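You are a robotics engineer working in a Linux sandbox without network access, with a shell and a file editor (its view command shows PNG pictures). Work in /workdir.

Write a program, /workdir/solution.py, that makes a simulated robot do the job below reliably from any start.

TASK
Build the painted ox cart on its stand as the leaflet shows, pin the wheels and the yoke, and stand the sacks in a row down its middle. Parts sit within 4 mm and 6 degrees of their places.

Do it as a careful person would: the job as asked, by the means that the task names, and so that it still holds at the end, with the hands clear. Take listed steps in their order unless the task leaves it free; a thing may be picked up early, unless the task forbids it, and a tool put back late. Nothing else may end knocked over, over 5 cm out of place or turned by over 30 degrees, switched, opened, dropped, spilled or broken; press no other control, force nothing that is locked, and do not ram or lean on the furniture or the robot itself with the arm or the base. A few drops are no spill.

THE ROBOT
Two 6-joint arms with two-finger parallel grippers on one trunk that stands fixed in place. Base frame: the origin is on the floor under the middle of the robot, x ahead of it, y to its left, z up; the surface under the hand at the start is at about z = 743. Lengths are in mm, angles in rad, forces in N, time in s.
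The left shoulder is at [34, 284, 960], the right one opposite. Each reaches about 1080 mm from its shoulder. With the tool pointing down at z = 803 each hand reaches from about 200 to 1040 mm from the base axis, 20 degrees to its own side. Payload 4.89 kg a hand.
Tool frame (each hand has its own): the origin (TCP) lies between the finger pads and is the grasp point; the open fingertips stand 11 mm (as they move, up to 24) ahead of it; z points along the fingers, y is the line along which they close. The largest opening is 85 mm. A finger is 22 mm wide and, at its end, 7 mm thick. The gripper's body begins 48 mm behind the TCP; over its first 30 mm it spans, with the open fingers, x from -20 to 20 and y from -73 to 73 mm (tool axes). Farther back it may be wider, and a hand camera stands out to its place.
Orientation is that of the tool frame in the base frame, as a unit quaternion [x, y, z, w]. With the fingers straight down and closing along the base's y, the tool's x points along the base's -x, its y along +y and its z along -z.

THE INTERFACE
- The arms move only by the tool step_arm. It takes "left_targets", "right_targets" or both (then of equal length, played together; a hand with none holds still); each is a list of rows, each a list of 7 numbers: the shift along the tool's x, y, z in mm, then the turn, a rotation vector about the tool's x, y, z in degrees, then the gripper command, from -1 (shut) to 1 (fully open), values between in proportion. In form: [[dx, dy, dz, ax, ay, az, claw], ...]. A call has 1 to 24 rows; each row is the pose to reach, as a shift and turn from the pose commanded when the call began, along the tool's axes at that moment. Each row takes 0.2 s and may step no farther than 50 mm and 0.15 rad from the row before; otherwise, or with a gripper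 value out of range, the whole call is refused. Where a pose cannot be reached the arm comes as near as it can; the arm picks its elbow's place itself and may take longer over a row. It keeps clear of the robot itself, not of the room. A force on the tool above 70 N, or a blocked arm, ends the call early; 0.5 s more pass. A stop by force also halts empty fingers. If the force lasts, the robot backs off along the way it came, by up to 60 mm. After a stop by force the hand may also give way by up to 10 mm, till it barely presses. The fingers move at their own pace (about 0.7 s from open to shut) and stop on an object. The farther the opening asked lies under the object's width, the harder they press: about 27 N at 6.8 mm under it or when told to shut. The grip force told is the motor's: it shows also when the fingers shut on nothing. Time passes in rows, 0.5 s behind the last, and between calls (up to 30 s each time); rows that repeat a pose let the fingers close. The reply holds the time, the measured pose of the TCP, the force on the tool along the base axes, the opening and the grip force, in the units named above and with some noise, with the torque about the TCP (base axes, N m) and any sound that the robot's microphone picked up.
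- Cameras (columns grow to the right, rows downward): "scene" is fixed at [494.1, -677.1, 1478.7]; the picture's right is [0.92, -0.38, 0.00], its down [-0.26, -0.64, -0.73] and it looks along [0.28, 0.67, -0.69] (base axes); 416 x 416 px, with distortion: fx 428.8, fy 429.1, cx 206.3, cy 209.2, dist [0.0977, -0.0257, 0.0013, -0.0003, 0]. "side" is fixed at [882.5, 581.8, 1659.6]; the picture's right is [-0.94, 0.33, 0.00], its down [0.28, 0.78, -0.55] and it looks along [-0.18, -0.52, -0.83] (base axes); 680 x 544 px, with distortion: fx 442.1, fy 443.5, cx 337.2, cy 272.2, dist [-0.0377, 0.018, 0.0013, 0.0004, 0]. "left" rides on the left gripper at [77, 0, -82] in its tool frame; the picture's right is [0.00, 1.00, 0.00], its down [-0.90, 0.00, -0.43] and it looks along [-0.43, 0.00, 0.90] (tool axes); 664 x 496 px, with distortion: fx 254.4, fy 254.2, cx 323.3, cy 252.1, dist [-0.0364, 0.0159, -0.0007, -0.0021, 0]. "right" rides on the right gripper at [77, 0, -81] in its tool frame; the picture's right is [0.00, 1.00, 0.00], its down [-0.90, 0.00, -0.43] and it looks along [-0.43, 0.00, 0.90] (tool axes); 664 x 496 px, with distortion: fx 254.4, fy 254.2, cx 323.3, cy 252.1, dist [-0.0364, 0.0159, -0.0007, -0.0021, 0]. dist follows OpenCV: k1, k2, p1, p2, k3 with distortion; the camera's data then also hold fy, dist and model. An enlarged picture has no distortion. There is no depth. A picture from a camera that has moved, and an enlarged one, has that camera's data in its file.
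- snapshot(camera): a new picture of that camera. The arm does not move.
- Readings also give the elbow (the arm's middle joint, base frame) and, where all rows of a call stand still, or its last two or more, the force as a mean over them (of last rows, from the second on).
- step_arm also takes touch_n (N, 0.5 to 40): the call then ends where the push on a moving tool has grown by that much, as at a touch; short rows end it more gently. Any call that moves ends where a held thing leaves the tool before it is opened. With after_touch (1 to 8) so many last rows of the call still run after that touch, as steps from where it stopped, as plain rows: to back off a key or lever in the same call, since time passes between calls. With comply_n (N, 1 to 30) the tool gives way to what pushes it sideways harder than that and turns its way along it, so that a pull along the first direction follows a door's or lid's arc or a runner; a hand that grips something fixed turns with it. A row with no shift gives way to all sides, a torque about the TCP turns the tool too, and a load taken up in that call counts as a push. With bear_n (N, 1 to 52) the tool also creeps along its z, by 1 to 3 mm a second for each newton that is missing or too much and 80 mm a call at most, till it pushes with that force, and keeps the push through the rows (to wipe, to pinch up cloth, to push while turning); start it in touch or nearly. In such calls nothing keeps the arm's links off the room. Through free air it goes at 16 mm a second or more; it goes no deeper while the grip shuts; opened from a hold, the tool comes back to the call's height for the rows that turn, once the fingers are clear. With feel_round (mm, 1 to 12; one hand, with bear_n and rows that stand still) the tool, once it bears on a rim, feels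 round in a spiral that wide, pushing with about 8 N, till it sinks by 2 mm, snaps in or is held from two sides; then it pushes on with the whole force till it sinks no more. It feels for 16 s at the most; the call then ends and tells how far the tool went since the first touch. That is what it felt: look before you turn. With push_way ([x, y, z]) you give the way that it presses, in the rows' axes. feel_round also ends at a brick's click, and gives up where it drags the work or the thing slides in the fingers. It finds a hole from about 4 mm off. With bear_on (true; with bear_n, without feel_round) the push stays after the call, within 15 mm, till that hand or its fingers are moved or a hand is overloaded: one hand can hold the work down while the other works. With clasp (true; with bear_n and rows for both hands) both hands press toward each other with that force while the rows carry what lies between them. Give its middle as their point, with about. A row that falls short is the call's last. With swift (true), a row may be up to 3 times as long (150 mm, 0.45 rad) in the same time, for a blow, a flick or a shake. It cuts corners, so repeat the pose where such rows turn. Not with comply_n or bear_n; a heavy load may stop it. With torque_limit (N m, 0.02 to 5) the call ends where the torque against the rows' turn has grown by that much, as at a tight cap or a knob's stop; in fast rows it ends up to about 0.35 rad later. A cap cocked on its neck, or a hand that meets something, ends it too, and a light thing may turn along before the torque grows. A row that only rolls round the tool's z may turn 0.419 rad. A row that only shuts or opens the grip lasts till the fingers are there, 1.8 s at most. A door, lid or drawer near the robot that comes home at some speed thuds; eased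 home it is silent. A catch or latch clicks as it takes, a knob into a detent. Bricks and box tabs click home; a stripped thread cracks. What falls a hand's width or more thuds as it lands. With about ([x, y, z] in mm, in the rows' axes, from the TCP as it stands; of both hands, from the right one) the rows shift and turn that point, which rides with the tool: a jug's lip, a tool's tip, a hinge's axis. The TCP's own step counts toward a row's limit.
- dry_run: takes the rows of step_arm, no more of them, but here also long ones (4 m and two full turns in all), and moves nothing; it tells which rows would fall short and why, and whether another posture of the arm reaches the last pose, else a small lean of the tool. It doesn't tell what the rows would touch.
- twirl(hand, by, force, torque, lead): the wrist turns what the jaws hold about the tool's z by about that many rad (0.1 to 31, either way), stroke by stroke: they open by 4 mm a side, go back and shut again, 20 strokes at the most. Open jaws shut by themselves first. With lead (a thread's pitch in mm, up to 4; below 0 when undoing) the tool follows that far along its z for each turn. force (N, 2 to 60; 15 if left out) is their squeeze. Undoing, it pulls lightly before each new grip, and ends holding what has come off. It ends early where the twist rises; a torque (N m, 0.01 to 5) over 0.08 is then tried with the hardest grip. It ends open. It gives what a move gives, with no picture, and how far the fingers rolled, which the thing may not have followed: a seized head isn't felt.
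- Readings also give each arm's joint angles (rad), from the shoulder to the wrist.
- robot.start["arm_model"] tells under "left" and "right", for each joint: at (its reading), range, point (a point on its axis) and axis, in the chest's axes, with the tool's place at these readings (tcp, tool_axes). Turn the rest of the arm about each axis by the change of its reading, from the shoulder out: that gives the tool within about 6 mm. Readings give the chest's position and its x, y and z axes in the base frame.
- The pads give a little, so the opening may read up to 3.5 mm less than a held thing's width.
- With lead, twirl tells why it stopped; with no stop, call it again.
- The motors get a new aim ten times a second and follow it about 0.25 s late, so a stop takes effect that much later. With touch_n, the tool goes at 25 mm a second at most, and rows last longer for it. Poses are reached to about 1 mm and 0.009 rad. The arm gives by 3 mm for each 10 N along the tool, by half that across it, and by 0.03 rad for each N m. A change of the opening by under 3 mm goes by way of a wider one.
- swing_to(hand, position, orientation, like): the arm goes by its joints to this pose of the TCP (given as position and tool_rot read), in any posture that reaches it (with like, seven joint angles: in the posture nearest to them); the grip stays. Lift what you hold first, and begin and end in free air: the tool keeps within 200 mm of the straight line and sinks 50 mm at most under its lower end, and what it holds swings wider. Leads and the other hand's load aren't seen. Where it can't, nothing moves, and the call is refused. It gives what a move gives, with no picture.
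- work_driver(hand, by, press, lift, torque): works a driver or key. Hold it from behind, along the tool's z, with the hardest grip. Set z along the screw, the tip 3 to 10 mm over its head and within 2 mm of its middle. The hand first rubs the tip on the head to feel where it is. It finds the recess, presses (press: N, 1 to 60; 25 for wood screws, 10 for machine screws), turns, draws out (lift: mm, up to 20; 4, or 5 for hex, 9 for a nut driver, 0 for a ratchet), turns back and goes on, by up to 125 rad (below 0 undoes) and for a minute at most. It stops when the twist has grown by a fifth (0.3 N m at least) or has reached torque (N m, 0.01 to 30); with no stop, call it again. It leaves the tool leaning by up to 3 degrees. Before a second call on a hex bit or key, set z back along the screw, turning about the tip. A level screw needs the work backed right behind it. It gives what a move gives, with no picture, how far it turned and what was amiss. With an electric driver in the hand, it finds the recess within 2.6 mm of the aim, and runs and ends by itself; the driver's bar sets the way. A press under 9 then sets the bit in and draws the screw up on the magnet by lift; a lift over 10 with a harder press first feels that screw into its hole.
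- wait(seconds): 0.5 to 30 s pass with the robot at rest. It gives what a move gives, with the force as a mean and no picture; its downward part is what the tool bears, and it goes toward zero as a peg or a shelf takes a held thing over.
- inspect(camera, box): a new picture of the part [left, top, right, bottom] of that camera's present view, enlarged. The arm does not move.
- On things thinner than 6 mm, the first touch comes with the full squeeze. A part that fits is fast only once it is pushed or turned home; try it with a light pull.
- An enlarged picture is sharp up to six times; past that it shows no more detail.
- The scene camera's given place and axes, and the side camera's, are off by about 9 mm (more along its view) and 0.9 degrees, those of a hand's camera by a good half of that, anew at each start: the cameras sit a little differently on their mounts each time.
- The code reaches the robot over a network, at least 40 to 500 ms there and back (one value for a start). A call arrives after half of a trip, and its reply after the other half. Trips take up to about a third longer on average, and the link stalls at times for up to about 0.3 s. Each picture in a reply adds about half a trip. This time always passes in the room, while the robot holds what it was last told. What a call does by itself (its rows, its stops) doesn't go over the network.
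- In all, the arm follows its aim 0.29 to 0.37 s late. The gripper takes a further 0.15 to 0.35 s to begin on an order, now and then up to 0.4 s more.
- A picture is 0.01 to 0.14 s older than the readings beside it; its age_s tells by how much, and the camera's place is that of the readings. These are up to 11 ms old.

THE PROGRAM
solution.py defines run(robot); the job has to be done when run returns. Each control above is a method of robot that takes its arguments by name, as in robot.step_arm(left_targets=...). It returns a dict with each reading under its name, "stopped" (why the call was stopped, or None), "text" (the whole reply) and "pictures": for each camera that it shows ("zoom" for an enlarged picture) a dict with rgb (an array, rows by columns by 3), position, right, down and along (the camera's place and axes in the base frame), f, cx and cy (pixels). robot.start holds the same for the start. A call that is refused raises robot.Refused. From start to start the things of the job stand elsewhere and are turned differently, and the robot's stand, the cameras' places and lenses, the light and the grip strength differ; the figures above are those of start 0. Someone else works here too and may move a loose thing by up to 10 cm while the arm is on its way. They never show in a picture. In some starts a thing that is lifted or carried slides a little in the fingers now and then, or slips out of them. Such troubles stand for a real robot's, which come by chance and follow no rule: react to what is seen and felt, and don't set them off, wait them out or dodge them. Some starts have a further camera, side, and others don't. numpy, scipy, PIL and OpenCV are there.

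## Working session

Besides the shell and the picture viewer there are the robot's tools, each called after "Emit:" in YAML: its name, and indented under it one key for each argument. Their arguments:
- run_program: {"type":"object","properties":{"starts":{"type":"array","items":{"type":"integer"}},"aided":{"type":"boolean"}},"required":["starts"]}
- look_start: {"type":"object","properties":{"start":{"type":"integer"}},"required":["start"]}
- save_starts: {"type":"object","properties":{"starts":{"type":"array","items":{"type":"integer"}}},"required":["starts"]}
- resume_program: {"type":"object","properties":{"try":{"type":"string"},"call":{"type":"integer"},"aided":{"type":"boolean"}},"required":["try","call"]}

Start 0 reads:
time: 0.0
left_position: [625.8, 174.5, 1026.7]
left_tool_rot: [0.0, 1.0, 0.0, 0.0]
left_force: [0.0, -0.7, -0.4]
left_wrist_torque: [0.02, 0.01, 0.04]
left_width: 85.2
left_grasp_force: 0.1
left_joint angles: [0.19, 0.291, 0.0, 1.532, 1.824, 1.571, 0.19]
left_elbow: [178.5, 390.7, 1368.0]
right_position: [509.9, -232.2, 1120.2]
right_tool_rot: [0.0, 1.0, 0.001, 0.0]
right_force: [-0.7, -0.5, -0.6]
right_wrist_torque: [-0.03, -0.01, 0.0]
right_width: 85.3
right_grasp_force: 0.0
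right_joint angles: [0.117, -0.054, 0.0, 1.681, 1.628, 1.569, 0.117]
right_elbow: [36.9, -413.3, 1385.6]
chest position: [-0.1, -0.2, 960.0]
chest axes: [[1.0, -0.0002, 0.0], [0.0002, 1.0, 0.0], [0.0, 0.0, 1.0]]
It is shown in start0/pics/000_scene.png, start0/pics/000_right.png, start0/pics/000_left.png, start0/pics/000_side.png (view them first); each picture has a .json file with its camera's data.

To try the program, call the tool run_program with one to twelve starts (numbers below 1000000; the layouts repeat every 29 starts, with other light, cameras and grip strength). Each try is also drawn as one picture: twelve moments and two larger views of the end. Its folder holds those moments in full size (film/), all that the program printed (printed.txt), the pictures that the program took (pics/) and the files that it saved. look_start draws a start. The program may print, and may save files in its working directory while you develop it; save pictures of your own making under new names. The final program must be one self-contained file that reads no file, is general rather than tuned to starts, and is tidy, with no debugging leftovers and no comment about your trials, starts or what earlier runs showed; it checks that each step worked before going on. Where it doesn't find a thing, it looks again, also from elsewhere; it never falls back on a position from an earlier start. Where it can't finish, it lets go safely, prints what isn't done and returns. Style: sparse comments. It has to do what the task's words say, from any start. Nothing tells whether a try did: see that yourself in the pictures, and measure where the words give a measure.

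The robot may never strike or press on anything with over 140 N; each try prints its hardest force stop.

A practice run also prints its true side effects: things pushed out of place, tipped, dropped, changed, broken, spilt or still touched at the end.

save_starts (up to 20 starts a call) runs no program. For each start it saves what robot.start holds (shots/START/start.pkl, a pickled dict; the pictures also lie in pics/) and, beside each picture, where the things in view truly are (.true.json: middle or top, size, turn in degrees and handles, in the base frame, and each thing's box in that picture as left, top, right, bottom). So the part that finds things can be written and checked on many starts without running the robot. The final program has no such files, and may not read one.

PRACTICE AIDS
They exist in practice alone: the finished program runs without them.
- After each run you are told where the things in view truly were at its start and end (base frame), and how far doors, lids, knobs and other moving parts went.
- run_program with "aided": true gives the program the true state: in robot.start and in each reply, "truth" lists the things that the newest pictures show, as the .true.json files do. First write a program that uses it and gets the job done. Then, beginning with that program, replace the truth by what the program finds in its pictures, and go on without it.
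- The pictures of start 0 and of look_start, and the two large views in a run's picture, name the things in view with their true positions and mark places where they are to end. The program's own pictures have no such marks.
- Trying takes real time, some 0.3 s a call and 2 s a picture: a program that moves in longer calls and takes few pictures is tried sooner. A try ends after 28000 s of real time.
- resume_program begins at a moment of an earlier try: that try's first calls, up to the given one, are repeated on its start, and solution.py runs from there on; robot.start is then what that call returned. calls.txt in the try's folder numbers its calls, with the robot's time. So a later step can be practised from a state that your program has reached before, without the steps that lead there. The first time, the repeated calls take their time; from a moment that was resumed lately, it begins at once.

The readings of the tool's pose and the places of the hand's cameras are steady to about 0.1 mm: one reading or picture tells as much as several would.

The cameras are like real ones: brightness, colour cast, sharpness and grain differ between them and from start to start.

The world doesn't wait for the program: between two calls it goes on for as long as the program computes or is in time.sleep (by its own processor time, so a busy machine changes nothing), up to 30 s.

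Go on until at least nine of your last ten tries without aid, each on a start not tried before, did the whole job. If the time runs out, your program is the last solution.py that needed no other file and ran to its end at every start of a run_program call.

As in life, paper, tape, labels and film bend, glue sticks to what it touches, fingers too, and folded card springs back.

```bash
cd /workdir; ls -laR . | head -50; nproc; free -g; python3 -c "import numpy, scipy, cv2, PIL; print(numpy.__version__, scipy.__version__, cv2.__version__, PIL.__version__)"; python3 --version
```

```text
.:
total 16
drwxr-xr-x  4 agent agent 4096 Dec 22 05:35 .
drwxr-xr-x 22 root  root  4096 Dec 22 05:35 ..
drwxr-xr-x  2 agent agent 4096 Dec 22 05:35 pics
drwxr-xr-x  3 agent agent 4096 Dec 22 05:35 start0

./pics:
total 8
drwxr-xr-x 2 agent agent 4096 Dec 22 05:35 .
drwxr-xr-x 4 agent agent 4096 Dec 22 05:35 ..

./start0:
total 12
drwxr-xr-x 3 agent agent 4096 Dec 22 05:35 .
drwxr-xr-x 4 agent agent 4096 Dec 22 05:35 ..
drwxr-xr-x 2 agent agent 4096 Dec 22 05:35 pics

./start0/pics:
total 1732
drwxr-xr-x 2 agent agent   4096 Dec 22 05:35 .
drwxr-xr-x 3 agent agent   4096 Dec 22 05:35 ..
-rw-r--r-- 1 agent agent    275 Jan  1  1970 000_left.json
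-rw-r--r-- 1 agent agent 434622 Jan  1  1970 000_left.png
-rw-r--r-- 1 agent agent    273 Jan  1  1970 000_right.json
-rw-r--r-- 1 agent agent 423000 Jan  1  1970 000_right.png
-rw-r--r-- 1 agent agent    276 Jan  1  1970 000_scene.json
-rw-r--r-- 1 agent agent 289479 Jan  1  1970 000_scene.png
-rw-r--r-- 1 agent agent    272 Jan  1  1970 000_side.json
-rw-r--r-- 1 agent agent 591700 Jan  1  1970 000_side.png
2
               total        used        free      shared  buff/cache   available
Mem:               3           0           3           0           0           3
Swap:              0           0           0
2.3.5 1.16.1 4.12.0 12.3.0
Python 3.13.15
```

View /workdir/start0/pics/000_scene.png

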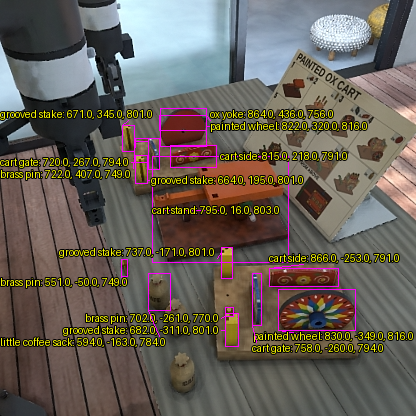

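View /workdir/start0/pics/000_right.png

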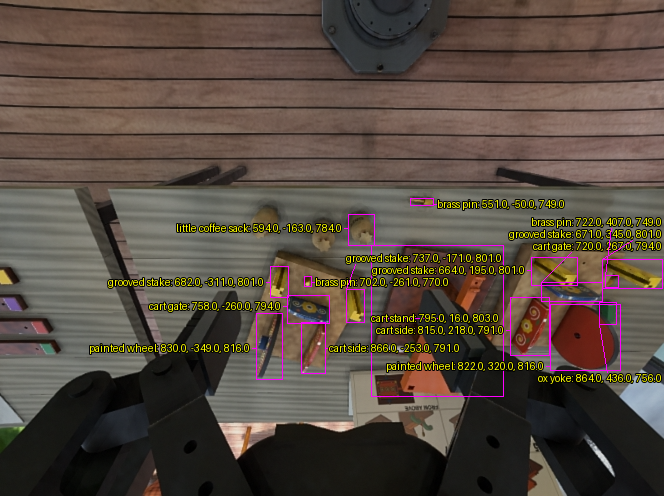

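View /workdir/start0/pics/000_left.png

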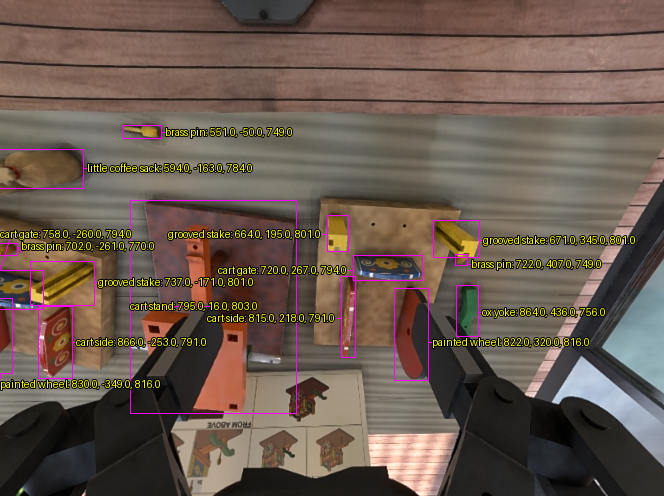

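View /workdir/start0/pics/000_side.png

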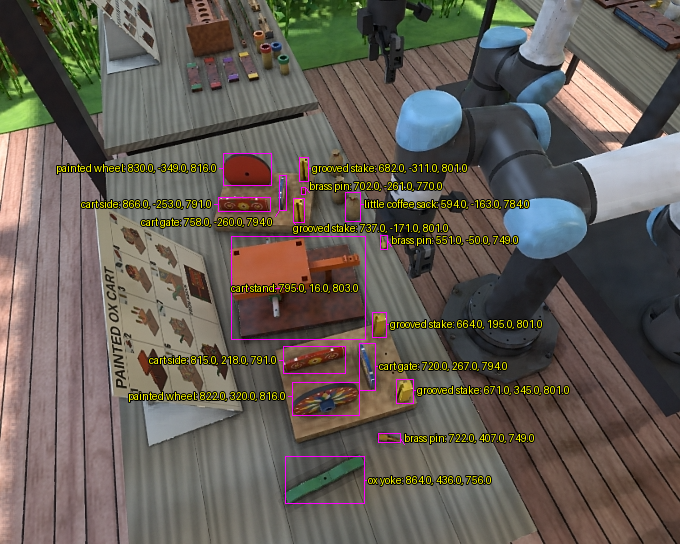

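Emit:
save_starts:
  starts: [0,1,2,3,4,5,6,7,8,9,10,11,12,13,14,15,16,17,18,19]

```text
shots/0: start.pkl, pics/000_scene.true.json, pics/000_right.true.json, pics/000_left.true.json, pics/000_side.true.json
shots/1: start.pkl, pics/000_scene.true.json, pics/000_right.true.json, pics/000_left.true.json, pics/000_side.true.json
shots/2: start.pkl, pics/000_scene.true.json, pics/000_right.true.json, pics/000_left.true.json, pics/000_side.true.json
shots/3: start.pkl, pics/000_scene.true.json, pics/000_right.true.json, pics/000_left.true.json, pics/000_side.true.json
shots/4: start.pkl, pics/000_scene.true.json, pics/000_right.true.json, pics/000_left.true.json, pics/000_side.true.json
shots/5: start.pkl, pics/000_scene.true.json, pics/000_right.true.json, pics/000_left.true.json, pics/000_side.true.json
shots/6: start.pkl, pics/000_scene.true.json, pics/000_right.true.json, pics/000_left.true.json, pics/000_side.true.json
shots/7: start.pkl, pics/000_scene.true.json, pics/000_right.true.json, pics/000_left.true.json, pics/000_side.true.json
shots/8: start.pkl, pics/000_scene.true.json, pics/000_right.true.json, pics/000_left.true.json, pics/000_side.true.json
shots/9: start.pkl, pics/000_scene.true.json, pics/000_right.true.json, pics/000_left.true.json, pics/000_side.true.json
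shots/10: start.pkl, pics/000_scene.true.json, pics/000_right.true.json, pics/000_left.true.json, pics/000_side.true.json
shots/11: start.pkl, pics/000_scene.true.json, pics/000_right.true.json, pics/000_left.true.json, pics/000_side.true.json
shots/12: start.pkl, pics/000_scene.true.json, pics/000_right.true.json, pics/000_left.true.json, pics/000_side.true.json
shots/13: start.pkl, pics/000_scene.true.json, pics/000_right.true.json, pics/000_left.true.json, pics/000_side.true.json
shots/14: start.pkl, pics/000_scene.true.json, pics/000_right.true.json, pics/000_left.true.json, pics/000_side.true.json
shots/15: start.pkl, pics/000_scene.true.json, pics/000_right.true.json, pics/000_left.true.json, pics/000_side.true.json
shots/16: start.pkl, pics/000_scene.true.json, pics/000_right.true.json, pics/000_left.true.json, pics/000_side.true.json
shots/17: start.pkl, pics/000_scene.true.json, pics/000_right.true.json, pics/000_left.true.json, pics/000_side.true.json
shots/18: start.pkl, pics/000_scene.true.json, pics/000_right.true.json, pics/000_left.true.json, pics/000_side.true.json
shots/19: start.pkl, pics/000_scene.true.json, pics/000_right.true.json, pics/000_left.true.json, pics/000_side.true.json
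```

```bash
cd /workdir; cat start0/pics/*.json; ls -R shots | head -40; df -h /workdir; pip list 2>/dev/null
```

```text
{"position": [547.9, 173.8, 1107.7], "right": [0.0018, 1.0, -0.0005], "down": [0.9022, -0.0014, 0.4313], "along": [0.4313, -0.0013, -0.9022], "f": 254.4, "cx": 323.3, "cy": 252.1, "fy": 254.2, "dist": [-0.0364, 0.0159, -0.0007, -0.0021, 0], "model": "radial", "age_s": 0.028}{"position": [432.7, -233.2, 1201.8], "right": [0.0022, 1.0, 0.0005], "down": [0.902, -0.0022, 0.4317], "along": [0.4317, -0.0005, -0.902], "f": 254.4, "cx": 323.3, "cy": 252.1, "fy": 254.2, "dist": [-0.0364, 0.0159, -0.0007, -0.0021, 0], "model": "radial", "age_s": 0.019}{"position": [494.1, -677.1, 1478.7], "right": [0.9247, -0.3807, 0.0], "down": [-0.2621, -0.6365, -0.7254], "along": [0.2762, 0.6707, -0.6884], "f": 428.8, "cx": 206.3, "cy": 209.2, "fy": 429.1, "dist": [0.0977, -0.0257, 0.0013, -0.0003, 0], "model": "radial", "age_s": 0.082}{"position": [882.5, 581.8, 1659.6], "right": [-0.9432, 0.3322, 0.0], "down": [0.2764, 0.7847, -0.5548], "along": [-0.1843, -0.5233, -0.832], "f": 442.1, "cx": 337.2, "cy": 272.2, "fy": 443.5, "dist": [-0.0377, 0.018, 0.0013, 0.0004, 0], "model": "radial", "age_s": 0.097}shots:
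0
1
10
11
12
13
14
15
16
17
18
19
2
3
4
5
6
7
8
9

shots/0:
pics
start.pkl

shots/0/pics:
000_left.json
000_left.png
000_left.true.json
000_right.json
000_right.png
000_right.true.json
000_scene.json
000_scene.png
000_scene.true.json
000_side.json
000_side.png
000_side.true.json

Filesystem      Size  Used Avail Use% Mounted on
/dev/vda        252G  1.5G   80G   2% /
```

Emit:
save_starts:
  starts: [20,21,22,23,24,25,26,27,28,29,30,31,32,33,34,35,36,37,38,39]

```text
shots/20: start.pkl, pics/000_scene.true.json, pics/000_right.true.json, pics/000_left.true.json, pics/000_side.true.json
shots/21: start.pkl, pics/000_scene.true.json, pics/000_right.true.json, pics/000_left.true.json, pics/000_side.true.json
shots/22: start.pkl, pics/000_scene.true.json, pics/000_right.true.json, pics/000_left.true.json, pics/000_side.true.json
shots/23: start.pkl, pics/000_scene.true.json, pics/000_right.true.json, pics/000_left.true.json, pics/000_side.true.json
shots/24: start.pkl, pics/000_scene.true.json, pics/000_right.true.json, pics/000_left.true.json, pics/000_side.true.json
shots/25: start.pkl, pics/000_scene.true.json, pics/000_right.true.json, pics/000_left.true.json, pics/000_side.true.json
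shots/26: start.pkl, pics/000_scene.true.json, pics/000_right.true.json, pics/000_left.true.json, pics/000_side.true.json
shots/27: start.pkl, pics/000_scene.true.json, pics/000_right.true.json, pics/000_left.true.json, pics/000_side.true.json
shots/28: start.pkl, pics/000_scene.true.json, pics/000_right.true.json, pics/000_left.true.json, pics/000_side.true.json
shots/29: start.pkl, pics/000_scene.true.json, pics/000_right.true.json, pics/000_left.true.json, pics/000_side.true.json
shots/30: start.pkl, pics/000_scene.true.json, pics/000_right.true.json, pics/000_left.true.json, pics/000_side.true.json
shots/31: start.pkl, pics/000_scene.true.json, pics/000_right.true.json, pics/000_left.true.json, pics/000_side.true.json
shots/32: start.pkl, pics/000_scene.true.json, pics/000_right.true.json, pics/000_left.true.json, pics/000_side.true.json
shots/33: start.pkl, pics/000_scene.true.json, pics/000_right.true.json, pics/000_left.true.json, pics/000_side.true.json
shots/34: start.pkl, pics/000_scene.true.json, pics/000_right.true.json, pics/000_left.true.json, pics/000_side.true.json
shots/35: start.pkl, pics/000_scene.true.json, pics/000_right.true.json, pics/000_left.true.json, pics/000_side.true.json
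shots/36: start.pkl, pics/000_scene.true.json, pics/000_right.true.json, pics/000_left.true.json, pics/000_side.true.json
shots/37: start.pkl, pics/000_scene.true.json, pics/000_right.true.json, pics/000_left.true.json, pics/000_side.true.json
shots/38: start.pkl, pics/000_scene.true.json, pics/000_right.true.json, pics/000_left.true.json, pics/000_side.true.json
shots/39: start.pkl, pics/000_scene.true.json, pics/000_right.true.json, pics/000_left.true.json, pics/000_side.true.json
```

```bash
cd /workdir; cat shots/0/pics/000_side.true.json; echo; python3 -c "
import pickle
s=pickle.load(open('shots/0/start.pkl','rb'))
for k,v in s.items():
    if k=='pictures':
        for c,p in v.items(): print(c,{a:(b if a!='rgb' else b.shape) for a,b in p.items()})
    else: print(k,repr(v))
"
```

```text
{"time_s": 0.0, "things": [{"name": "cart stand", "centre": [795.0, 16.0, 803.0], "size": [218.0, 290.0, 120.0], "yaw": -98.0, "tilt": 0, "foot_top_z": [743.0, 863.0], "box": [231, 236, 365, 339]}, {"name": "painted wheel", "centre": [822.0, 320.0, 816.0], "size": [130.0, 130.0, 24.0], "yaw": -2.0, "tilt": 90, "foot_top_z": [750.0, 882.0], "box": [292, 382, 359, 415]}, {"name": "brass pin", "centre": [551.0, -50.0, 749.0], "size": [12.0, 12.0, 43.0], "yaw": 172.0, "tilt": 90, "foot_top_z": [743.0, 755.0], "box": [380, 235, 387, 249]}, {"name": "cart side", "centre": [815.0, 218.0, 791.0], "size": [129.0, 6.0, 60.0], "yaw": -3.0, "tilt": 0, "foot_top_z": [761.0, 821.0], "box": [283, 346, 345, 373]}, {"name": "cart gate", "centre": [720.0, 267.0, 794.0], "size": [85.0, 6.0, 66.0], "yaw": -93.0, "tilt": 0, "foot_top_z": [761.0, 827.0], "box": [359, 343, 375, 390]}, {"name": "painted wheel", "centre": [830.0, -349.0, 816.0], "size": [130.0, 130.0, 24.0], "yaw": 158.0, "tilt": 90, "foot_top_z":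 [750.0, 882.0], "box": [223, 153, 271, 185]}, {"name": "brass pin", "centre": [702.0, -261.0, 770.0], "size": [12.0, 12.0, 43.0], "yaw": -111.0, "tilt": 0, "foot_top_z": [749.0, 792.0], "box": [301, 187, 305, 194]}, {"name": "cart side", "centre": [866.0, -253.0, 791.0], "size": [129.0, 6.0, 60.0], "yaw": -21.0, "tilt": 0, "foot_top_z": [761.0, 821.0], "box": [218, 197, 270, 211]}, {"name": "cart gate", "centre": [758.0, -260.0, 794.0], "size": [85.0, 6.0, 66.0], "yaw": -111.0, "tilt": 0, "foot_top_z": [761.0, 827.0], "box": [279, 175, 286, 210]}, {"name": "grooved stake", "centre": [671.0, 345.0, 801.0], "size": [20.0, 20.0, 87.0], "yaw": -93.0, "tilt": 0, "foot_top_z": [758.0, 845.0], "box": [396, 379, 413, 403]}, {"name": "grooved stake", "centre": [664.0, 195.0, 801.0], "size": [20.0, 20.0, 87.0], "yaw": -93.0, "tilt": 0, "foot_top_z": [758.0, 845.0], "box": [372, 312, 386, 337]}, {"name": "grooved stake", "centre": [737.0, -171.0, 801.0], "size": [20.0, 20.0, 87.0], "yaw": 69.0, "tilt": 0, "foot_top_z": [758.0, 845.0], "box": [293, 198, 304, 222]}, {"name": "grooved stake", "centre": [682.0, -311.0, 801.0], "size": [20.0, 20.0, 87.0], "yaw": 69.0, "tilt": 0, "foot_top_z": [758.0, 845.0], "box": [299, 157, 308, 181]}, {"name": "ox yoke", "centre": [864.0, 436.0, 756.0], "size": [158.0, 18.0, 26.0], "yaw": 6.0, "tilt": 0, "foot_top_z": [743.0, 769.0], "box": [285, 456, 364, 503]}, {"name": "brass pin", "centre": [722.0, 407.0, 749.0], "size": [12.0, 12.0, 43.0], "yaw": 59.0, "tilt": 90, "foot_top_z": [743.0, 755.0], "box": [378, 433, 400, 442]}, {"name": "little coffee sack", "centre": [594.0, -163.0, 784.0], "size": [40.0, 40.0, 82.0], "yaw": -52.0, "tilt": 0, "foot_top_z": [743.0, 825.0], "box": [345, 192, 360, 221]}]}
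stopped None
text 'time: 0.0\nleft_position: [625.8, 174.5, 1026.7]\nleft_tool_rot: [0.0, 1.0, 0.0, 0.0]\nleft_force: [0.0, -0.7, -0.4]\nleft_wrist_torque: [0.02, 0.01, 0.04]\nleft_width: 85.2\nleft_grasp_force: 0.1\nleft_joint angles: [0.19, 0.291, 0.0, 1.532, 1.824, 1.571, 0.19]\nleft_elbow: [178.5, 390.7, 1368.0]\nright_position: [509.9, -232.2, 1120.2]\nright_tool_rot: [0.0, 1.0, 0.001, 0.0]\nright_force: [-0.7, -0.5, -0.6]\nright_wrist_torque: [-0.03, -0.01, 0.0]\nright_width: 85.3\nright_grasp_force: 0.0\nright_joint angles: [0.117, -0.054, 0.0, 1.681, 1.628, 1.569, 0.117]\nright_elbow: [36.9, -413.3, 1385.6]\nchest position: [-0.1, -0.2, 960.0]\nchest axes: [[1.0, -0.0002, 0.0], [0.0002, 1.0, 0.0], [0.0, 0.0, 1.0]]'
time 0.0
left_position [625.8, 174.5, 1026.7]
left_tool_rot [0.0, 1.0, 0.0, 0.0]
left_force [0.0, -0.7, -0.4]
left_wrist_torque [0.02, 0.01, 0.04]
left_width 85.2
left_grasp_force 0.1
left_joint angles [0.19, 0.291, 0.0, 1.532, 1.824, 1.571, 0.19]
left_elbow [178.5, 390.7, 1368.0]
right_position [509.9, -232.2, 1120.2]
right_tool_rot [0.0, 1.0, 0.001, 0.0]
right_force [-0.7, -0.5, -0.6]
right_wrist_torque [-0.03, -0.01, 0.0]
right_width 85.3
right_grasp_force 0.0
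right_joint angles [0.117, -0.054, 0.0, 1.681, 1.628, 1.569, 0.117]
right_elbow [36.9, -413.3, 1385.6]
chest position [-0.1, -0.2, 960.0]
chest axes [[1.0, -0.0002, 0.0], [0.0002, 1.0, 0.0], [0.0, 0.0, 1.0]]
scene {'position': array([ 494.1, -677.1, 1478.7]), 'right': array([ 0.9247, -0.3807,  0.    ]), 'down': array([-0.2621, -0.6365, -0.7254]), 'along': array([ 0.2762,  0.6707, -0.6884]), 'f': 428.8, 'cx': 206.3, 'cy': 209.2, 'fy': 429.1, 'dist': array([ 0.0977, -0.0257,  0.0013, -0.0003,  0.    ]), 'model': 'radial', 'age_s': 0.082, 'rgb': (416, 416, 3)}
right {'position': array([ 432.7, -233.2, 1201.8]), 'right': array([2.2e-03, 1.0e+00, 5.0e-04]), 'down': array([ 0.902 , -0.0022,  0.4317]), 'along': array([ 4.317e-01, -5.000e-04, -9.020e-01]), 'f': 254.4, 'cx': 323.3, 'cy': 252.1, 'fy': 254.2, 'dist': array([-0.0364,  0.0159, -0.0007, -0.0021,  0.    ]), 'model': 'radial', 'age_s': 0.019, 'rgb': (496, 664, 3)}
left {'position': array([ 547.9,  173.8, 1107.7]), 'right': array([ 1.8e-03,  1.0e+00, -5.0e-04]), 'down': array([ 0.9022, -0.0014,  0.4313]), 'along': array([ 0.4313, -0.0013, -0.9022]), 'f': 254.4, 'cx': 323.3, 'cy': 252.1, 'fy': 254.2, 'dist': array([-0.0364,  0.0159, -0.0007, -0.0021,  0.    ]), 'model': 'radial', 'age_s': 0.028, 'rgb': (496, 664, 3)}
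side {'position': array([ 882.5,  581.8, 1659.6]), 'right': array([-0.9432,  0.3322,  0.    ]), 'down': array([ 0.2764,  0.7847, -0.5548]), 'along': array([-0.1843, -0.5233, -0.832 ]), 'f': 442.1, 'cx': 337.2, 'cy': 272.2, 'fy': 443.5, 'dist': array([-0.0377,  0.018 ,  0.0013,  0.0004,  0.    ]), 'model': 'radial', 'age_s': 0.097, 'rgb': (544, 680, 3)}
arm_model {'left': {'at': [0.19007, 0.29217, 0.0, 1.53188, 1.82404, 1.5708, 0.18989], 'range': [[-2.96706, 2.96706], [-1.65806, 1.95477], [0.0, 0.0], [0.03491, 2.86234], [-1.15192, 4.76475], [-2.96706, 2.96706], [-3.05433, 3.05433]], 'point': [[60.0, 420.0, 0.0], [33.9, 284.5, 0.0], [33.9, 284.5, 0.0], [178.9, 390.0, 407.0], [551.6, 318.3, 308.8], [527.6, 193.6, 308.8], [625.8, 174.7, 208.8]], 'axis': [[0.0, 0.0, -1.0], [0.189, 0.982, 0.0], [0.0, 0.0, 0.0], [0.189, 0.982, 0.0], [-0.189, -0.982, 0.0], [0.982, -0.189, -0.0001], [0.0001, 0.0, 1.0]], 'slides': [False, False, False, False, False, False, False], 'tcp': [625.7, 174.7, 66.7], 'tool_axes': [[-1.0, 0.0002, 0.0001], [0.0002, 1.0, 0.0], [-0.0001, 0.0, -1.0]]}, 'right': {'at': [0.11676, -0.05341, 0.0, 1.68075, 1.62804, 1.56992, 0.11711], 'range': [[-2.96706, 2.96706], [-1.65806, 1.95477], [0.0, 0.0], [0.03491, 2.86234], [-1.15192, 4.76475], [-2.96706, 2.96706], [-3.05433, 3.05433]], 'point': [[60.0, -420.0, 0.0], [43.9, -282.9, 0.0], [43.9, -282.9, 0.0], [36.6, -415.7, 424.4], [425.3, -370.1, 402.3], [410.6, -244.0, 402.3], [509.9, -232.2, 302.3]], 'axis': [[0.0, 0.0, 1.0], [-0.1164, 0.9932, 0.0], [0.0, 0.0, 0.0], [-0.1164, 0.9932, 0.0], [0.1164, -0.9932, 0.0], [-0.9932, -0.1164, -0.0008], [0.0007, 0.001, -1.0]], 'slides': [False, False, False, False, False, False, False], 'tcp': [510.0, -232.1, 160.3], 'tool_axes': [[-1.0, 0.0005, -0.0007], [0.0005, 1.0, 0.001], [0.0007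, 0.001, -1.0]]}}
```

```bash
cd /workdir; cat > alltruth.py <<'E'
import json,glob,sys,pickle
def truth(s):
    th={}
    for f in sorted(glob.glob(f'shots/{s}/pics/*.true.json')):
        for t in json.load(open(f))['things']:
            th[(t['name'],tuple(t['centre']))]=t
    return [th[k] for k in sorted(th)]
if __name__=='__main__':
  for s in map(int,sys.argv[1:]):
    st=pickle.load(open(f'shots/{s}/start.pkl','rb'))
    print('==',s,list(st['pictures']),st['left_position'],st['right_position'],st['chest position'],st['left_tool_rot'],st['right_tool_rot'])
    for t in truth(s): print('  ',t['name'],t['centre'],t['size'],t['yaw'],t['tilt'],t['foot_top_z'],{k:v for k,v in t.items() if k not in('name','centre','size','yaw','tilt','foot_top_z','box')})
E
python3 alltruth.py 0 1 2 3 4 5 6 29
```

```text
== 0 ['scene', 'right', 'left', 'side'] [625.8, 174.5, 1026.7] [509.9, -232.2, 1120.2] [-0.1, -0.2, 960.0] [0.0, 1.0, 0.0, 0.0] [0.0, 1.0, 0.001, 0.0]
   brass pin [551.0, -50.0, 749.0] [12.0, 12.0, 43.0] 172.0 90 [743.0, 755.0] {}
   brass pin [702.0, -261.0, 770.0] [12.0, 12.0, 43.0] -111.0 0 [749.0, 792.0] {}
   brass pin [722.0, 407.0, 749.0] [12.0, 12.0, 43.0] 59.0 90 [743.0, 755.0] {}
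   cart gate [720.0, 267.0, 794.0] [85.0, 6.0, 66.0] -93.0 0 [761.0, 827.0] {}
   cart gate [758.0, -260.0, 794.0] [85.0, 6.0, 66.0] -111.0 0 [761.0, 827.0] {}
   cart side [815.0, 218.0, 791.0] [129.0, 6.0, 60.0] -3.0 0 [761.0, 821.0] {}
   cart side [866.0, -253.0, 791.0] [129.0, 6.0, 60.0] -21.0 0 [761.0, 821.0] {}
   cart stand [795.0, 16.0, 803.0] [218.0, 290.0, 120.0] -98.0 0 [743.0, 863.0] {}
   grooved stake [664.0, 195.0, 801.0] [20.0, 20.0, 87.0] -93.0 0 [758.0, 845.0] {}
   grooved stake [671.0, 345.0, 801.0] [20.0, 20.0, 87.0] -93.0 0 [758.0, 845.0] {}
   grooved stake [682.0, -311.0, 801.0] [20.0, 20.0, 87.0] 69.0 0 [758.0, 845.0] {}
   grooved stake [737.0, -171.0, 801.0] [20.0, 20.0, 87.0] 69.0 0 [758.0, 845.0] {}
   little coffee sack [594.0, -163.0, 784.0] [40.0, 40.0, 82.0] -52.0 0 [743.0, 825.0] {}
   ox yoke [864.0, 436.0, 756.0] [158.0, 18.0, 26.0] 6.0 0 [743.0, 769.0] {}
   painted wheel [822.0, 320.0, 816.0] [130.0, 130.0, 24.0] -2.0 90 [750.0, 882.0] {}
   painted wheel [830.0, -349.0, 816.0] [130.0, 130.0, 24.0] 158.0 90 [750.0, 882.0] {}
== 1 ['scene', 'right', 'left', 'side'] [559.3, 213.8, 1039.5] [512.4, -333.3, 1060.0] [0.1, 0.0, 959.9] [0.0, 1.0, 0.0, 0.0] [0.0, 1.0, 0.0, 0.0]
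   brass pin [747.0, -299.0, 770.0] [12.0, 12.0, 43.0] -78.0 0 [749.0, 792.0] {}
   brass pin [946.0, 122.0, 749.0] [12.0, 12.0, 43.0] -175.0 90 [743.0, 755.0] {}
   brass pin [949.0, 46.0, 749.0] [12.0, 12.0, 43.0] 33.0 90 [743.0, 755.0] {}
   cart gate [767.0, 293.0, 794.0] [85.0, 6.0, 66.0] -97.0 0 [761.0, 827.0] {}
   cart gate [793.0, -267.0, 794.0] [85.0, 6.0, 66.0] -78.0 0 [761.0, 827.0] {}
   cart side [859.0, 236.0, 791.0] [129.0, 6.0, 60.0] -7.0 0 [761.0, 821.0] {}
   cart side [880.0, -204.0, 791.0] [129.0, 6.0, 60.0] 12.0 0 [761.0, 821.0] {}
   cart stand [750.0, 10.0, 803.0] [218.0, 290.0, 120.0] -90.0 0 [743.0, 863.0] {}
   grooved stake [706.0, 225.0, 801.0] [20.0, 20.0, 87.0] -97.0 0 [758.0, 845.0] {}
   grooved stake [725.0, 374.0, 801.0] [20.0, 20.0, 87.0] -97.0 0 [758.0, 845.0] {}
   grooved stake [727.0, -204.0, 801.0] [20.0, 20.0, 87.0] 102.0 0 [758.0, 845.0] {}
   grooved stake [757.0, -351.0, 801.0] [20.0, 20.0, 87.0] 102.0 0 [758.0, 845.0] {}
   little coffee sack [658.0, -182.0, 784.0] [40.0, 40.0, 82.0] 172.0 0 [743.0, 825.0] {}
   ox yoke [568.0, 147.0, 756.0] [158.0, 18.0, 26.0] -80.0 0 [743.0, 769.0] {}
   painted wheel [873.0, 337.0, 816.0] [130.0, 130.0, 24.0] -7.0 90 [750.0, 882.0] {}
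   painted wheel [902.0, -304.0, 816.0] [130.0, 130.0, 24.0] -169.0 90 [750.0, 882.0] {}
== 2 ['scene', 'right', 'left', 'side'] [522.9, 201.8, 1110.9] [628.1, -424.5, 1112.2] [0.1, -0.1, 960.1] [0.0, 1.0, 0.0, 0.0] [0.0, 1.0, 0.0, 0.0]
   brass pin [527.0, 21.0, 749.0] [12.0, 12.0, 43.0] 27.0 90 [741.0, 757.0] {}
   brass pin [550.0, -233.0, 749.0] [12.0, 12.0, 43.0] 142.0 90 [743.0, 755.0] {}
   brass pin [576.0, 101.0, 749.0] [12.0, 12.0, 43.0] 40.0 90 [743.0, 755.0] {}
   cart gate [760.0, -263.0, 794.0] [85.0, 6.0, 66.0] -92.0 0 [761.0, 827.0] {}
   cart gate [766.0, 263.0, 794.0] [85.0, 6.0, 66.0] -72.0 0 [761.0, 827.0] {}
   cart side [860.0, -223.0, 791.0] [129.0, 6.0, 60.0] -2.0 0 [761.0, 821.0] {}
   cart side [873.0, 251.0, 791.0] [129.0, 6.0, 60.0] 18.0 0 [761.0, 821.0] {}
   cart stand [768.0, 1.0, 803.0] [218.0, 290.0, 120.0] -88.0 0 [743.0, 863.0] {}
   grooved stake [693.0, 318.0, 801.0] [20.0, 20.0, 87.0] -72.0 0 [758.0, 845.0] {}
   grooved stake [705.0, -336.0, 801.0] [20.0, 20.0, 87.0] 88.0 0 [758.0, 845.0] {}
   grooved stake [712.0, -186.0, 801.0] [20.0, 20.0, 87.0] 88.0 0 [758.0, 845.0] {}
   grooved stake [740.0, 175.0, 801.0] [20.0, 20.0, 87.0] -72.0 0 [758.0, 845.0] {}
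   little coffee sack [597.0, -173.0, 784.0] [40.0, 40.0, 82.0] -104.0 0 [743.0, 825.0] {}
   ox yoke [606.0, 304.0, 756.0] [158.0, 18.0, 26.0] -108.0 0 [743.0, 769.0] {}
   painted wheel [842.0, 349.0, 816.0] [130.0, 130.0, 24.0] 19.0 90 [750.0, 882.0] {}
   painted wheel [857.0, -325.0, 816.0] [130.0, 130.0, 24.0] 177.0 90 [750.0, 882.0] {}
== 3 ['scene', 'right', 'left', 'side'] [600.0, 145.4, 1107.3] [574.4, -423.6, 1024.5] [-0.0, 0.0, 959.9] [0.0, 1.0, 0.0, 0.0] [0.0, 1.0, 0.0, 0.0]
   brass pin [710.0, -321.0, 770.0] [12.0, 12.0, 43.0] -95.0 0 [749.0, 792.0] {}
   brass pin [821.0, 102.0, 749.0] [12.0, 12.0, 43.0] 93.0 90 [743.0, 755.0] {}
   brass pin [923.0, 179.0, 749.0] [12.0, 12.0, 43.0] 177.0 90 [743.0, 755.0] {}
   cart gate [731.0, 221.0, 794.0] [85.0, 6.0, 66.0] -90.0 0 [761.0, 827.0] {}
   cart gate [764.0, -304.0, 794.0] [85.0, 6.0, 66.0] -95.0 0 [761.0, 827.0] {}
   cart side [829.0, 175.0, 791.0] [129.0, 6.0, 60.0] 0.0 0 [761.0, 821.0] {}
   cart side [866.0, -268.0, 791.0] [129.0, 6.0, 60.0] -5.0 0 [761.0, 821.0] {}
   cart stand [785.0, -46.0, 803.0] [218.0, 290.0, 120.0] -92.0 0 [743.0, 863.0] {}
   grooved stake [679.0, 146.0, 801.0] [20.0, 20.0, 87.0] -90.0 0 [758.0, 845.0] {}
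   grooved stake [680.0, 296.0, 801.0] [20.0, 20.0, 87.0] -90.0 0 [758.0, 845.0] {}
   grooved stake [706.0, -374.0, 801.0] [20.0, 20.0, 87.0] 85.0 0 [758.0, 845.0] {}
   grooved stake [719.0, -225.0, 801.0] [20.0, 20.0, 87.0] 85.0 0 [758.0, 845.0] {}
   little coffee sack [587.0, -47.0, 784.0] [40.0, 40.0, 82.0] 72.0 0 [743.0, 825.0] {}
   ox yoke [591.0, 126.0, 756.0] [158.0, 18.0, 26.0] 82.0 0 [743.0, 769.0] {}
   painted wheel [831.0, 277.0, 816.0] [130.0, 130.0, 24.0] 0.0 90 [750.0, 882.0] {}
   painted wheel [858.0, -370.0, 816.0] [130.0, 130.0, 24.0] 174.0 90 [750.0, 882.0] {}
== 4 ['scene', 'right', 'left', 'side'] [548.9, 114.2, 1104.1] [503.1, -316.2, 1040.5] [-0.0, -0.2, 959.9] [0.0, 1.0, 0.0, 0.0] [0.0, 1.0, 0.0, 0.0]
   brass pin [608.0, 165.0, 749.0] [12.0, 12.0, 43.0] 100.0 90 [743.0, 755.0] {}
   brass pin [631.0, 248.0, 749.0] [12.0, 12.0, 43.0] -25.0 90 [743.0, 755.0] {}
   brass pin [758.0, -376.0, 770.0] [12.0, 12.0, 43.0] -65.0 0 [749.0, 792.0] {}
   cart gate [763.0, 247.0, 794.0] [85.0, 6.0, 66.0] -98.0 0 [761.0, 827.0] {}
   cart gate [796.0, -334.0, 794.0] [85.0, 6.0, 66.0] -65.0 0 [761.0, 827.0] {}
   cart side [854.0, 189.0, 791.0] [129.0, 6.0, 60.0] -8.0 0 [761.0, 821.0] {}
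   cart side [866.0, -252.0, 791.0] [129.0, 6.0, 60.0] 25.0 0 [761.0, 821.0] {}
   cart stand [781.0, -33.0, 803.0] [218.0, 290.0, 120.0] -88.0 0 [743.0, 863.0] {}
   grooved stake [701.0, 179.0, 801.0] [20.0, 20.0, 87.0] -98.0 0 [758.0, 845.0] {}
   grooved stake [717.0, -288.0, 801.0] [20.0, 20.0, 87.0] 115.0 0 [758.0, 845.0] {}
   grooved stake [721.0, 328.0, 801.0] [20.0, 20.0, 87.0] -98.0 0 [758.0, 845.0] {}
   grooved stake [781.0, -424.0, 801.0] [20.0, 20.0, 87.0] 115.0 0 [758.0, 845.0] {}
   little coffee sack [612.0, -219.0, 784.0] [40.0, 40.0, 82.0] 172.0 0 [743.0, 825.0] {}
   ox yoke [574.0, -9.0, 756.0] [158.0, 18.0, 26.0] -87.0 0 [743.0, 769.0] {}
   painted wheel [869.0, 290.0, 816.0] [130.0, 130.0, 24.0] -7.0 90 [750.0, 882.0] {}
   painted wheel [911.0, -344.0, 816.0] [130.0, 130.0, 24.0] -156.0 90 [750.0, 882.0] {}
== 5 ['scene', 'right', 'left', 'side'] [540.5, 148.8, 1064.5] [622.3, -361.0, 1119.5] [-0.1, 0.1, 960.0] [0.0, 1.0, 0.0, 0.0] [0.0, 1.0, -0.002, 0.001]
   brass pin [584.0, 86.0, 749.0] [12.0, 12.0, 43.0] 86.0 90 [743.0, 755.0] {}
   brass pin [669.0, -313.0, 770.0] [12.0, 12.0, 43.0] -81.0 0 [749.0, 792.0] {}
   brass pin [752.0, 320.0, 749.0] [12.0, 12.0, 43.0] 107.0 90 [743.0, 755.0] {}
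   cart gate [717.0, -283.0, 794.0] [85.0, 6.0, 66.0] -81.0 0 [761.0, 827.0] {}
   cart gate [732.0, 201.0, 794.0] [85.0, 6.0, 66.0] -89.0 0 [761.0, 827.0] {}
   cart side [807.0, -224.0, 791.0] [129.0, 6.0, 60.0] 9.0 0 [761.0, 821.0] {}
   cart side [831.0, 157.0, 791.0] [129.0, 6.0, 60.0] 1.0 0 [761.0, 821.0] {}
   cart stand [773.0, -23.0, 803.0] [218.0, 290.0, 120.0] -89.0 0 [743.0, 863.0] {}
   grooved stake [654.0, -217.0, 801.0] [20.0, 20.0, 87.0] 99.0 0 [758.0, 845.0] {}
   grooved stake [677.0, -365.0, 801.0] [20.0, 20.0, 87.0] 99.0 0 [758.0, 845.0] {}
   grooved stake [680.0, 275.0, 801.0] [20.0, 20.0, 87.0] -89.0 0 [758.0, 845.0] {}
   grooved stake [681.0, 125.0, 801.0] [20.0, 20.0, 87.0] -89.0 0 [758.0, 845.0] {}
   little coffee sack [574.0, 3.0, 784.0] [40.0, 40.0, 82.0] -158.0 0 [743.0, 825.0] {}
   ox yoke [581.0, 239.0, 756.0] [158.0, 18.0, 26.0] -123.0 0 [743.0, 769.0] {}
   painted wheel [824.0, -325.0, 816.0] [130.0, 130.0, 24.0] -172.0 90 [750.0, 882.0] {}
   painted wheel [831.0, 260.0, 816.0] [130.0, 130.0, 24.0] 1.0 90 [750.0, 882.0] {}
== 6 ['scene', 'right', 'left', 'side'] [637.0, 327.7, 1025.4] [525.3, -195.1, 1117.9] [0.1, -0.1, 960.0] [0.0, 1.0, 0.0, 0.0] [0.0, 1.0, 0.001, 0.0]
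   brass pin [699.0, 492.0, 749.0] [12.0, 12.0, 43.0] 123.0 90 [743.0, 755.0] {}
   brass pin [718.0, 242.0, 749.0] [12.0, 12.0, 43.0] 75.0 90 [743.0, 755.0] {}
   brass pin [724.0, -174.0, 770.0] [12.0, 12.0, 43.0] -91.0 0 [749.0, 792.0] {}
   cart gate [732.0, 355.0, 794.0] [85.0, 6.0, 66.0] -90.0 0 [761.0, 827.0] {}
   cart gate [777.0, -153.0, 794.0] [85.0, 6.0, 66.0] -91.0 0 [761.0, 827.0] {}
   cart side [830.0, 310.0, 791.0] [129.0, 6.0, 60.0] 0.0 0 [761.0, 821.0] {}
   cart side [875.0, -109.0, 791.0] [129.0, 6.0, 60.0] -1.0 0 [761.0, 821.0] {}
   cart stand [750.0, 110.0, 803.0] [218.0, 290.0, 120.0] -90.0 0 [743.0, 863.0] {}
   grooved stake [680.0, 280.0, 801.0] [20.0, 20.0, 87.0] -90.0 0 [758.0, 845.0] {}
   grooved stake [680.0, 430.0, 801.0] [20.0, 20.0, 87.0] -90.0 0 [758.0, 845.0] {}
   grooved stake [723.0, -227.0, 801.0] [20.0, 20.0, 87.0] 89.0 0 [758.0, 845.0] {}
   grooved stake [726.0, -77.0, 801.0] [20.0, 20.0, 87.0] 89.0 0 [758.0, 845.0] {}
   little coffee sack [544.0, 159.0, 784.0] [40.0, 40.0, 82.0] 111.0 0 [743.0, 825.0] {}
   ox yoke [594.0, 403.0, 756.0] [158.0, 18.0, 26.0] -106.0 0 [743.0, 769.0] {}
   painted wheel [832.0, 412.0, 816.0] [130.0, 130.0, 24.0] 1.0 90 [750.0, 882.0] {}
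   painted wheel [875.0, -212.0, 816.0] [130.0, 130.0, 24.0] 179.0 90 [750.0, 882.0] {}
== 29 ['scene', 'right', 'left', 'side'] [593.6, 137.5, 1107.4] [590.2, -296.8, 1036.2] [0.0, 0.1, 959.9] [0.0, 1.0, 0.0, 0.0] [0.0, 1.0, 0.0, 0.0]
   brass pin [551.0, -50.0, 749.0] [12.0, 12.0, 43.0] 172.0 90 [743.0, 755.0] {}
   brass pin [702.0, -261.0, 770.0] [12.0, 12.0, 43.0] -111.0 0 [749.0, 792.0] {}
   brass pin [722.0, 407.0, 749.0] [12.0, 12.0, 43.0] 59.0 90 [743.0, 755.0] {}
   cart gate [720.0, 267.0, 794.0] [85.0, 6.0, 66.0] -93.0 0 [761.0, 827.0] {}
   cart gate [758.0, -260.0, 794.0] [85.0, 6.0, 66.0] -111.0 0 [761.0, 827.0] {}
   cart side [815.0, 218.0, 791.0] [129.0, 6.0, 60.0] -3.0 0 [761.0, 821.0] {}
   cart side [866.0, -253.0, 791.0] [129.0, 6.0, 60.0] -21.0 0 [761.0, 821.0] {}
   cart stand [795.0, 16.0, 803.0] [218.0, 290.0, 120.0] -98.0 0 [743.0, 863.0] {}
   grooved stake [664.0, 195.0, 801.0] [20.0, 20.0, 87.0] -93.0 0 [758.0, 845.0] {}
   grooved stake [671.0, 345.0, 801.0] [20.0, 20.0, 87.0] -93.0 0 [758.0, 845.0] {}
   grooved stake [682.0, -311.0, 801.0] [20.0, 20.0, 87.0] 69.0 0 [758.0, 845.0] {}
   grooved stake [737.0, -171.0, 801.0] [20.0, 20.0, 87.0] 69.0 0 [758.0, 845.0] {}
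   little coffee sack [594.0, -163.0, 784.0] [40.0, 40.0, 82.0] -52.0 0 [743.0, 825.0] {}
   ox yoke [864.0, 436.0, 756.0] [158.0, 18.0, 26.0] 6.0 0 [743.0, 769.0] {}
   painted wheel [822.0, 320.0, 816.0] [130.0, 130.0, 24.0] -2.0 90 [750.0, 882.0] {}
   painted wheel [830.0, -349.0, 816.0] [130.0, 130.0, 24.0] 158.0 90 [750.0, 882.0] {}
```

```bash
cd /workdir; python3 -c "
import pickle,numpy as np,cv2
from PIL import Image
for cam,name in (('scene','a'),):
    ims=[]
    for s in range(12):
        st=pickle.load(open(f'shots/{s}/start.pkl','rb'))
        im=st['pictures'][cam]['rgb']
        ims.append(cv2.resize(im,(480,480)))
    Image.fromarray(np.vstack([np.hstack(ims[i*4:i*4+4]) for i in range(3)])).save('/tmp/a.png')
for s in range(40):
    st=pickle.load(open(f'shots/{s}/start.pkl','rb'))
    print(s,[(c,p['rgb'].shape[:2],round(p['f'])) for c,p in st['pictures'].items()],st['pictures']['scene']['position'],st['chest position'])
"
```

```text
0 [('scene', (416, 416), 429), ('right', (496, 664), 254), ('left', (496, 664), 254), ('side', (544, 680), 442)] [ 494.1 -677.1 1478.7] [-0.1, -0.2, 960.0]
1 [('scene', (416, 416), 550), ('right', (496, 664), 254), ('left', (496, 664), 254), ('side', (544, 680), 526)] [ 196.2  883.8 2211.8] [0.1, 0.0, 959.9]
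2 [('scene', (416, 416), 382), ('right', (496, 664), 254), ('left', (496, 664), 254), ('side', (544, 680), 703)] [ 477.1  679.5 1455.1] [0.1, -0.1, 960.1]
3 [('scene', (416, 416), 486), ('right', (496, 664), 254), ('left', (496, 664), 254), ('side', (544, 680), 591)] [ 332.9  552.9 1434.4] [-0.0, 0.0, 959.9]
4 [('scene', (416, 416), 415), ('right', (496, 664), 254), ('left', (496, 664), 254), ('side', (544, 680), 554)] [ 564.8  672.1 1417.8] [-0.0, -0.2, 959.9]
5 [('scene', (416, 416), 550), ('right', (496, 664), 254), ('left', (496, 664), 254), ('side', (544, 680), 561)] [  112.7 -1315.8  1839.9] [-0.1, 0.1, 960.0]
6 [('scene', (416, 416), 397), ('right', (496, 664), 254), ('left', (496, 664), 254), ('side', (544, 680), 703)] [1030.5  755.1 1472. ] [0.1, -0.1, 960.0]
7 [('scene', (416, 416), 348), ('right', (496, 664), 254), ('left', (496, 664), 254), ('side', (544, 680), 593)] [ 519.1  725.9 1577.6] [-0.0, -0.2, 960.0]
8 [('scene', (416, 416), 391), ('right', (496, 664), 254), ('left', (496, 664), 254), ('side', (544, 680), 536)] [ 568.8  438.5 1633.2] [-0.0, 0.0, 959.9]
9 [('scene', (416, 416), 401), ('right', (496, 664), 254), ('left', (496, 664), 254), ('side', (544, 680), 703)] [ 221.5 -394.9 1583.5] [-0.0, 0.0, 960.0]
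10 [('scene', (416, 416), 404), ('right', (496, 664), 254), ('left', (496, 664), 254), ('side', (544, 680), 490)] [ 514.7 -373.9 1709.1] [-0.1, -0.0, 960.1]
11 [('scene', (416, 416), 388), ('right', (496, 664), 254), ('left', (496, 664), 254), ('side', (544, 680), 546)] [1071.  -372.4 1648.2] [0.0, 0.1, 960.1]
12 [('scene', (416, 416), 414), ('right', (496, 664), 254), ('left', (496, 664), 254), ('side', (544, 680), 520)] [ 568.  -805.6 1412.2] [0.2, -0.1, 960.1]
13 [('scene', (416, 416), 550), ('right', (496, 664), 254), ('left', (496, 664), 254), ('side', (544, 680), 513)] [1208.1  922.2 1611.5] [0.0, 0.0, 960.0]
14 [('scene', (416, 416), 395), ('right', (496, 664), 254), ('left', (496, 664), 254), ('side', (544, 680), 703)] [1093.3  469.7 1552.8] [-0.0, -0.0, 960.0]
15 [('scene', (416, 416), 353), ('right', (496, 664), 254), ('left', (496, 664), 254), ('side', (544, 680), 703)] [1046.4  506.  1628.3] [-0.0, 0.0, 960.2]
16 [('scene', (416, 416), 433), ('right', (496, 664), 254), ('left', (496, 664), 254), ('side', (544, 680), 521)] [ 587.   798.8 1448.6] [-0.0, -0.1, 959.9]
17 [('scene', (416, 416), 418), ('right', (496, 664), 254), ('left', (496, 664), 254), ('side', (544, 680), 703)] [ 421.5  802.1 1414.9] [-0.1, -0.0, 960.0]
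18 [('scene', (416, 416), 414), ('right', (496, 664), 254), ('left', (496, 664), 254), ('side', (544, 680), 513)] [ 571.5 -536.  1670.7] [0.1, 0.1, 960.0]
19 [('scene', (416, 416), 398), ('right', (496, 664), 254), ('left', (496, 664), 254), ('side', (544, 680), 492)] [1292.3   24.4 1675.5] [-0.1, -0.1, 960.0]
20 [('scene', (416, 416), 377), ('right', (496, 664), 254), ('left', (496, 664), 254), ('side', (544, 680), 703)] [ 863.2 -501.5 1700.2] [0.3, -0.0, 959.9]
21 [('scene', (416, 416), 385), ('right', (496, 664), 254), ('left', (496, 664), 254), ('side', (544, 680), 524)] [1292.8  157.6 1607.8] [-0.0, 0.1, 960.1]
22 [('scene', (416, 416), 402), ('right', (496, 664), 254), ('left', (496, 664), 254), ('side', (544, 680), 552)] [1377.5  497.2 1402. ] [0.1, -0.1, 960.0]
23 [('scene', (416, 416), 375), ('right', (496, 664), 254), ('left', (496, 664), 254), ('side', (544, 680), 574)] [ 915.5  760.9 1440. ] [-0.1, 0.0, 960.1]
24 [('scene', (416, 416), 379), ('right', (496, 664), 254), ('left', (496, 664), 254), ('side', (544, 680), 703)] [ 497.7  693.  1505.4] [-0.0, -0.2, 960.1]
25 [('scene', (416, 416), 550), ('right', (496, 664), 254), ('left', (496, 664), 254), ('side', (544, 680), 703)] [  38.4  830.7 1536.1] [-0.2, 0.1, 960.0]
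26 [('scene', (416, 416), 414), ('right', (496, 664), 254), ('left', (496, 664), 254), ('side', (544, 680), 703)] [ 382.5  820.9 1435.3] [-0.1, -0.0, 960.0]
27 [('scene', (416, 416), 371), ('right', (496, 664), 254), ('left', (496, 664), 254), ('side', (544, 680), 479)] [ 617.   651.7 1553.6] [-0.1, -0.1, 959.8]
28 [('scene', (416, 416), 550), ('right', (496, 664), 254), ('left', (496, 664), 254), ('side', (544, 680), 527)] [  286.4 -1004.2  2212.5] [-0.1, 0.1, 959.9]
29 [('scene', (416, 416), 349), ('right', (496, 664), 254), ('left', (496, 664), 254), ('side', (544, 680), 703)] [ 901.8 -462.6 1690.7] [0.0, 0.1, 959.9]
30 [('scene', (416, 416), 396), ('right', (496, 664), 254), ('left', (496, 664), 254), ('side', (544, 680), 578)] [ 611.8 -584.4 1602.4] [-0.1, -0.1, 959.9]
31 [('scene', (416, 416), 384), ('right', (496, 664), 254), ('left', (496, 664), 254), ('side', (544, 680), 703)] [ 513.8 -469.  1665.6] [0.1, -0.1, 960.0]
32 [('scene', (416, 416), 550), ('right', (496, 664), 254), ('left', (496, 664), 254), ('side', (544, 680), 518)] [ -12.6  681.9 2211.5] [-0.0, -0.1, 960.1]
33 [('scene', (416, 416), 396), ('right', (496, 664), 254), ('left', (496, 664), 254), ('side', (544, 680), 703)] [ 911.3  580.7 1585.8] [-0.0, 0.2, 960.0]
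34 [('scene', (416, 416), 404), ('right', (496, 664), 254), ('left', (496, 664), 254), ('side', (544, 680), 565)] [1273.2  232.3 1540.4] [-0.0, 0.1, 959.9]
35 [('scene', (416, 416), 550), ('right', (496, 664), 254), ('left', (496, 664), 254), ('side', (544, 680), 617)] [ 259.2 1029.4 1612.3] [-0.2, 0.0, 960.1]
36 [('scene', (416, 416), 550), ('right', (496, 664), 254), ('left', (496, 664), 254), ('side', (544, 680), 564)] [  88.2  900.3 2247.6] [0.2, -0.0, 960.0]
37 [('scene', (416, 416), 409), ('right', (496, 664), 254), ('left', (496, 664), 254), ('side', (544, 680), 522)] [ 637.3  676.2 1391.7] [0.2, 0.0, 960.2]
38 [('scene', (416, 416), 376), ('right', (496, 664), 254), ('left', (496, 664), 254), ('side', (544, 680), 602)] [ 664.1  612.4 1605.7] [-0.0, -0.2, 960.0]
39 [('scene', (416, 416), 378), ('right', (496, 664), 254), ('left', (496, 664), 254), ('side', (544, 680), 593)] [ 471.6  851.2 1500.7] [0.0, 0.1, 960.0]
```

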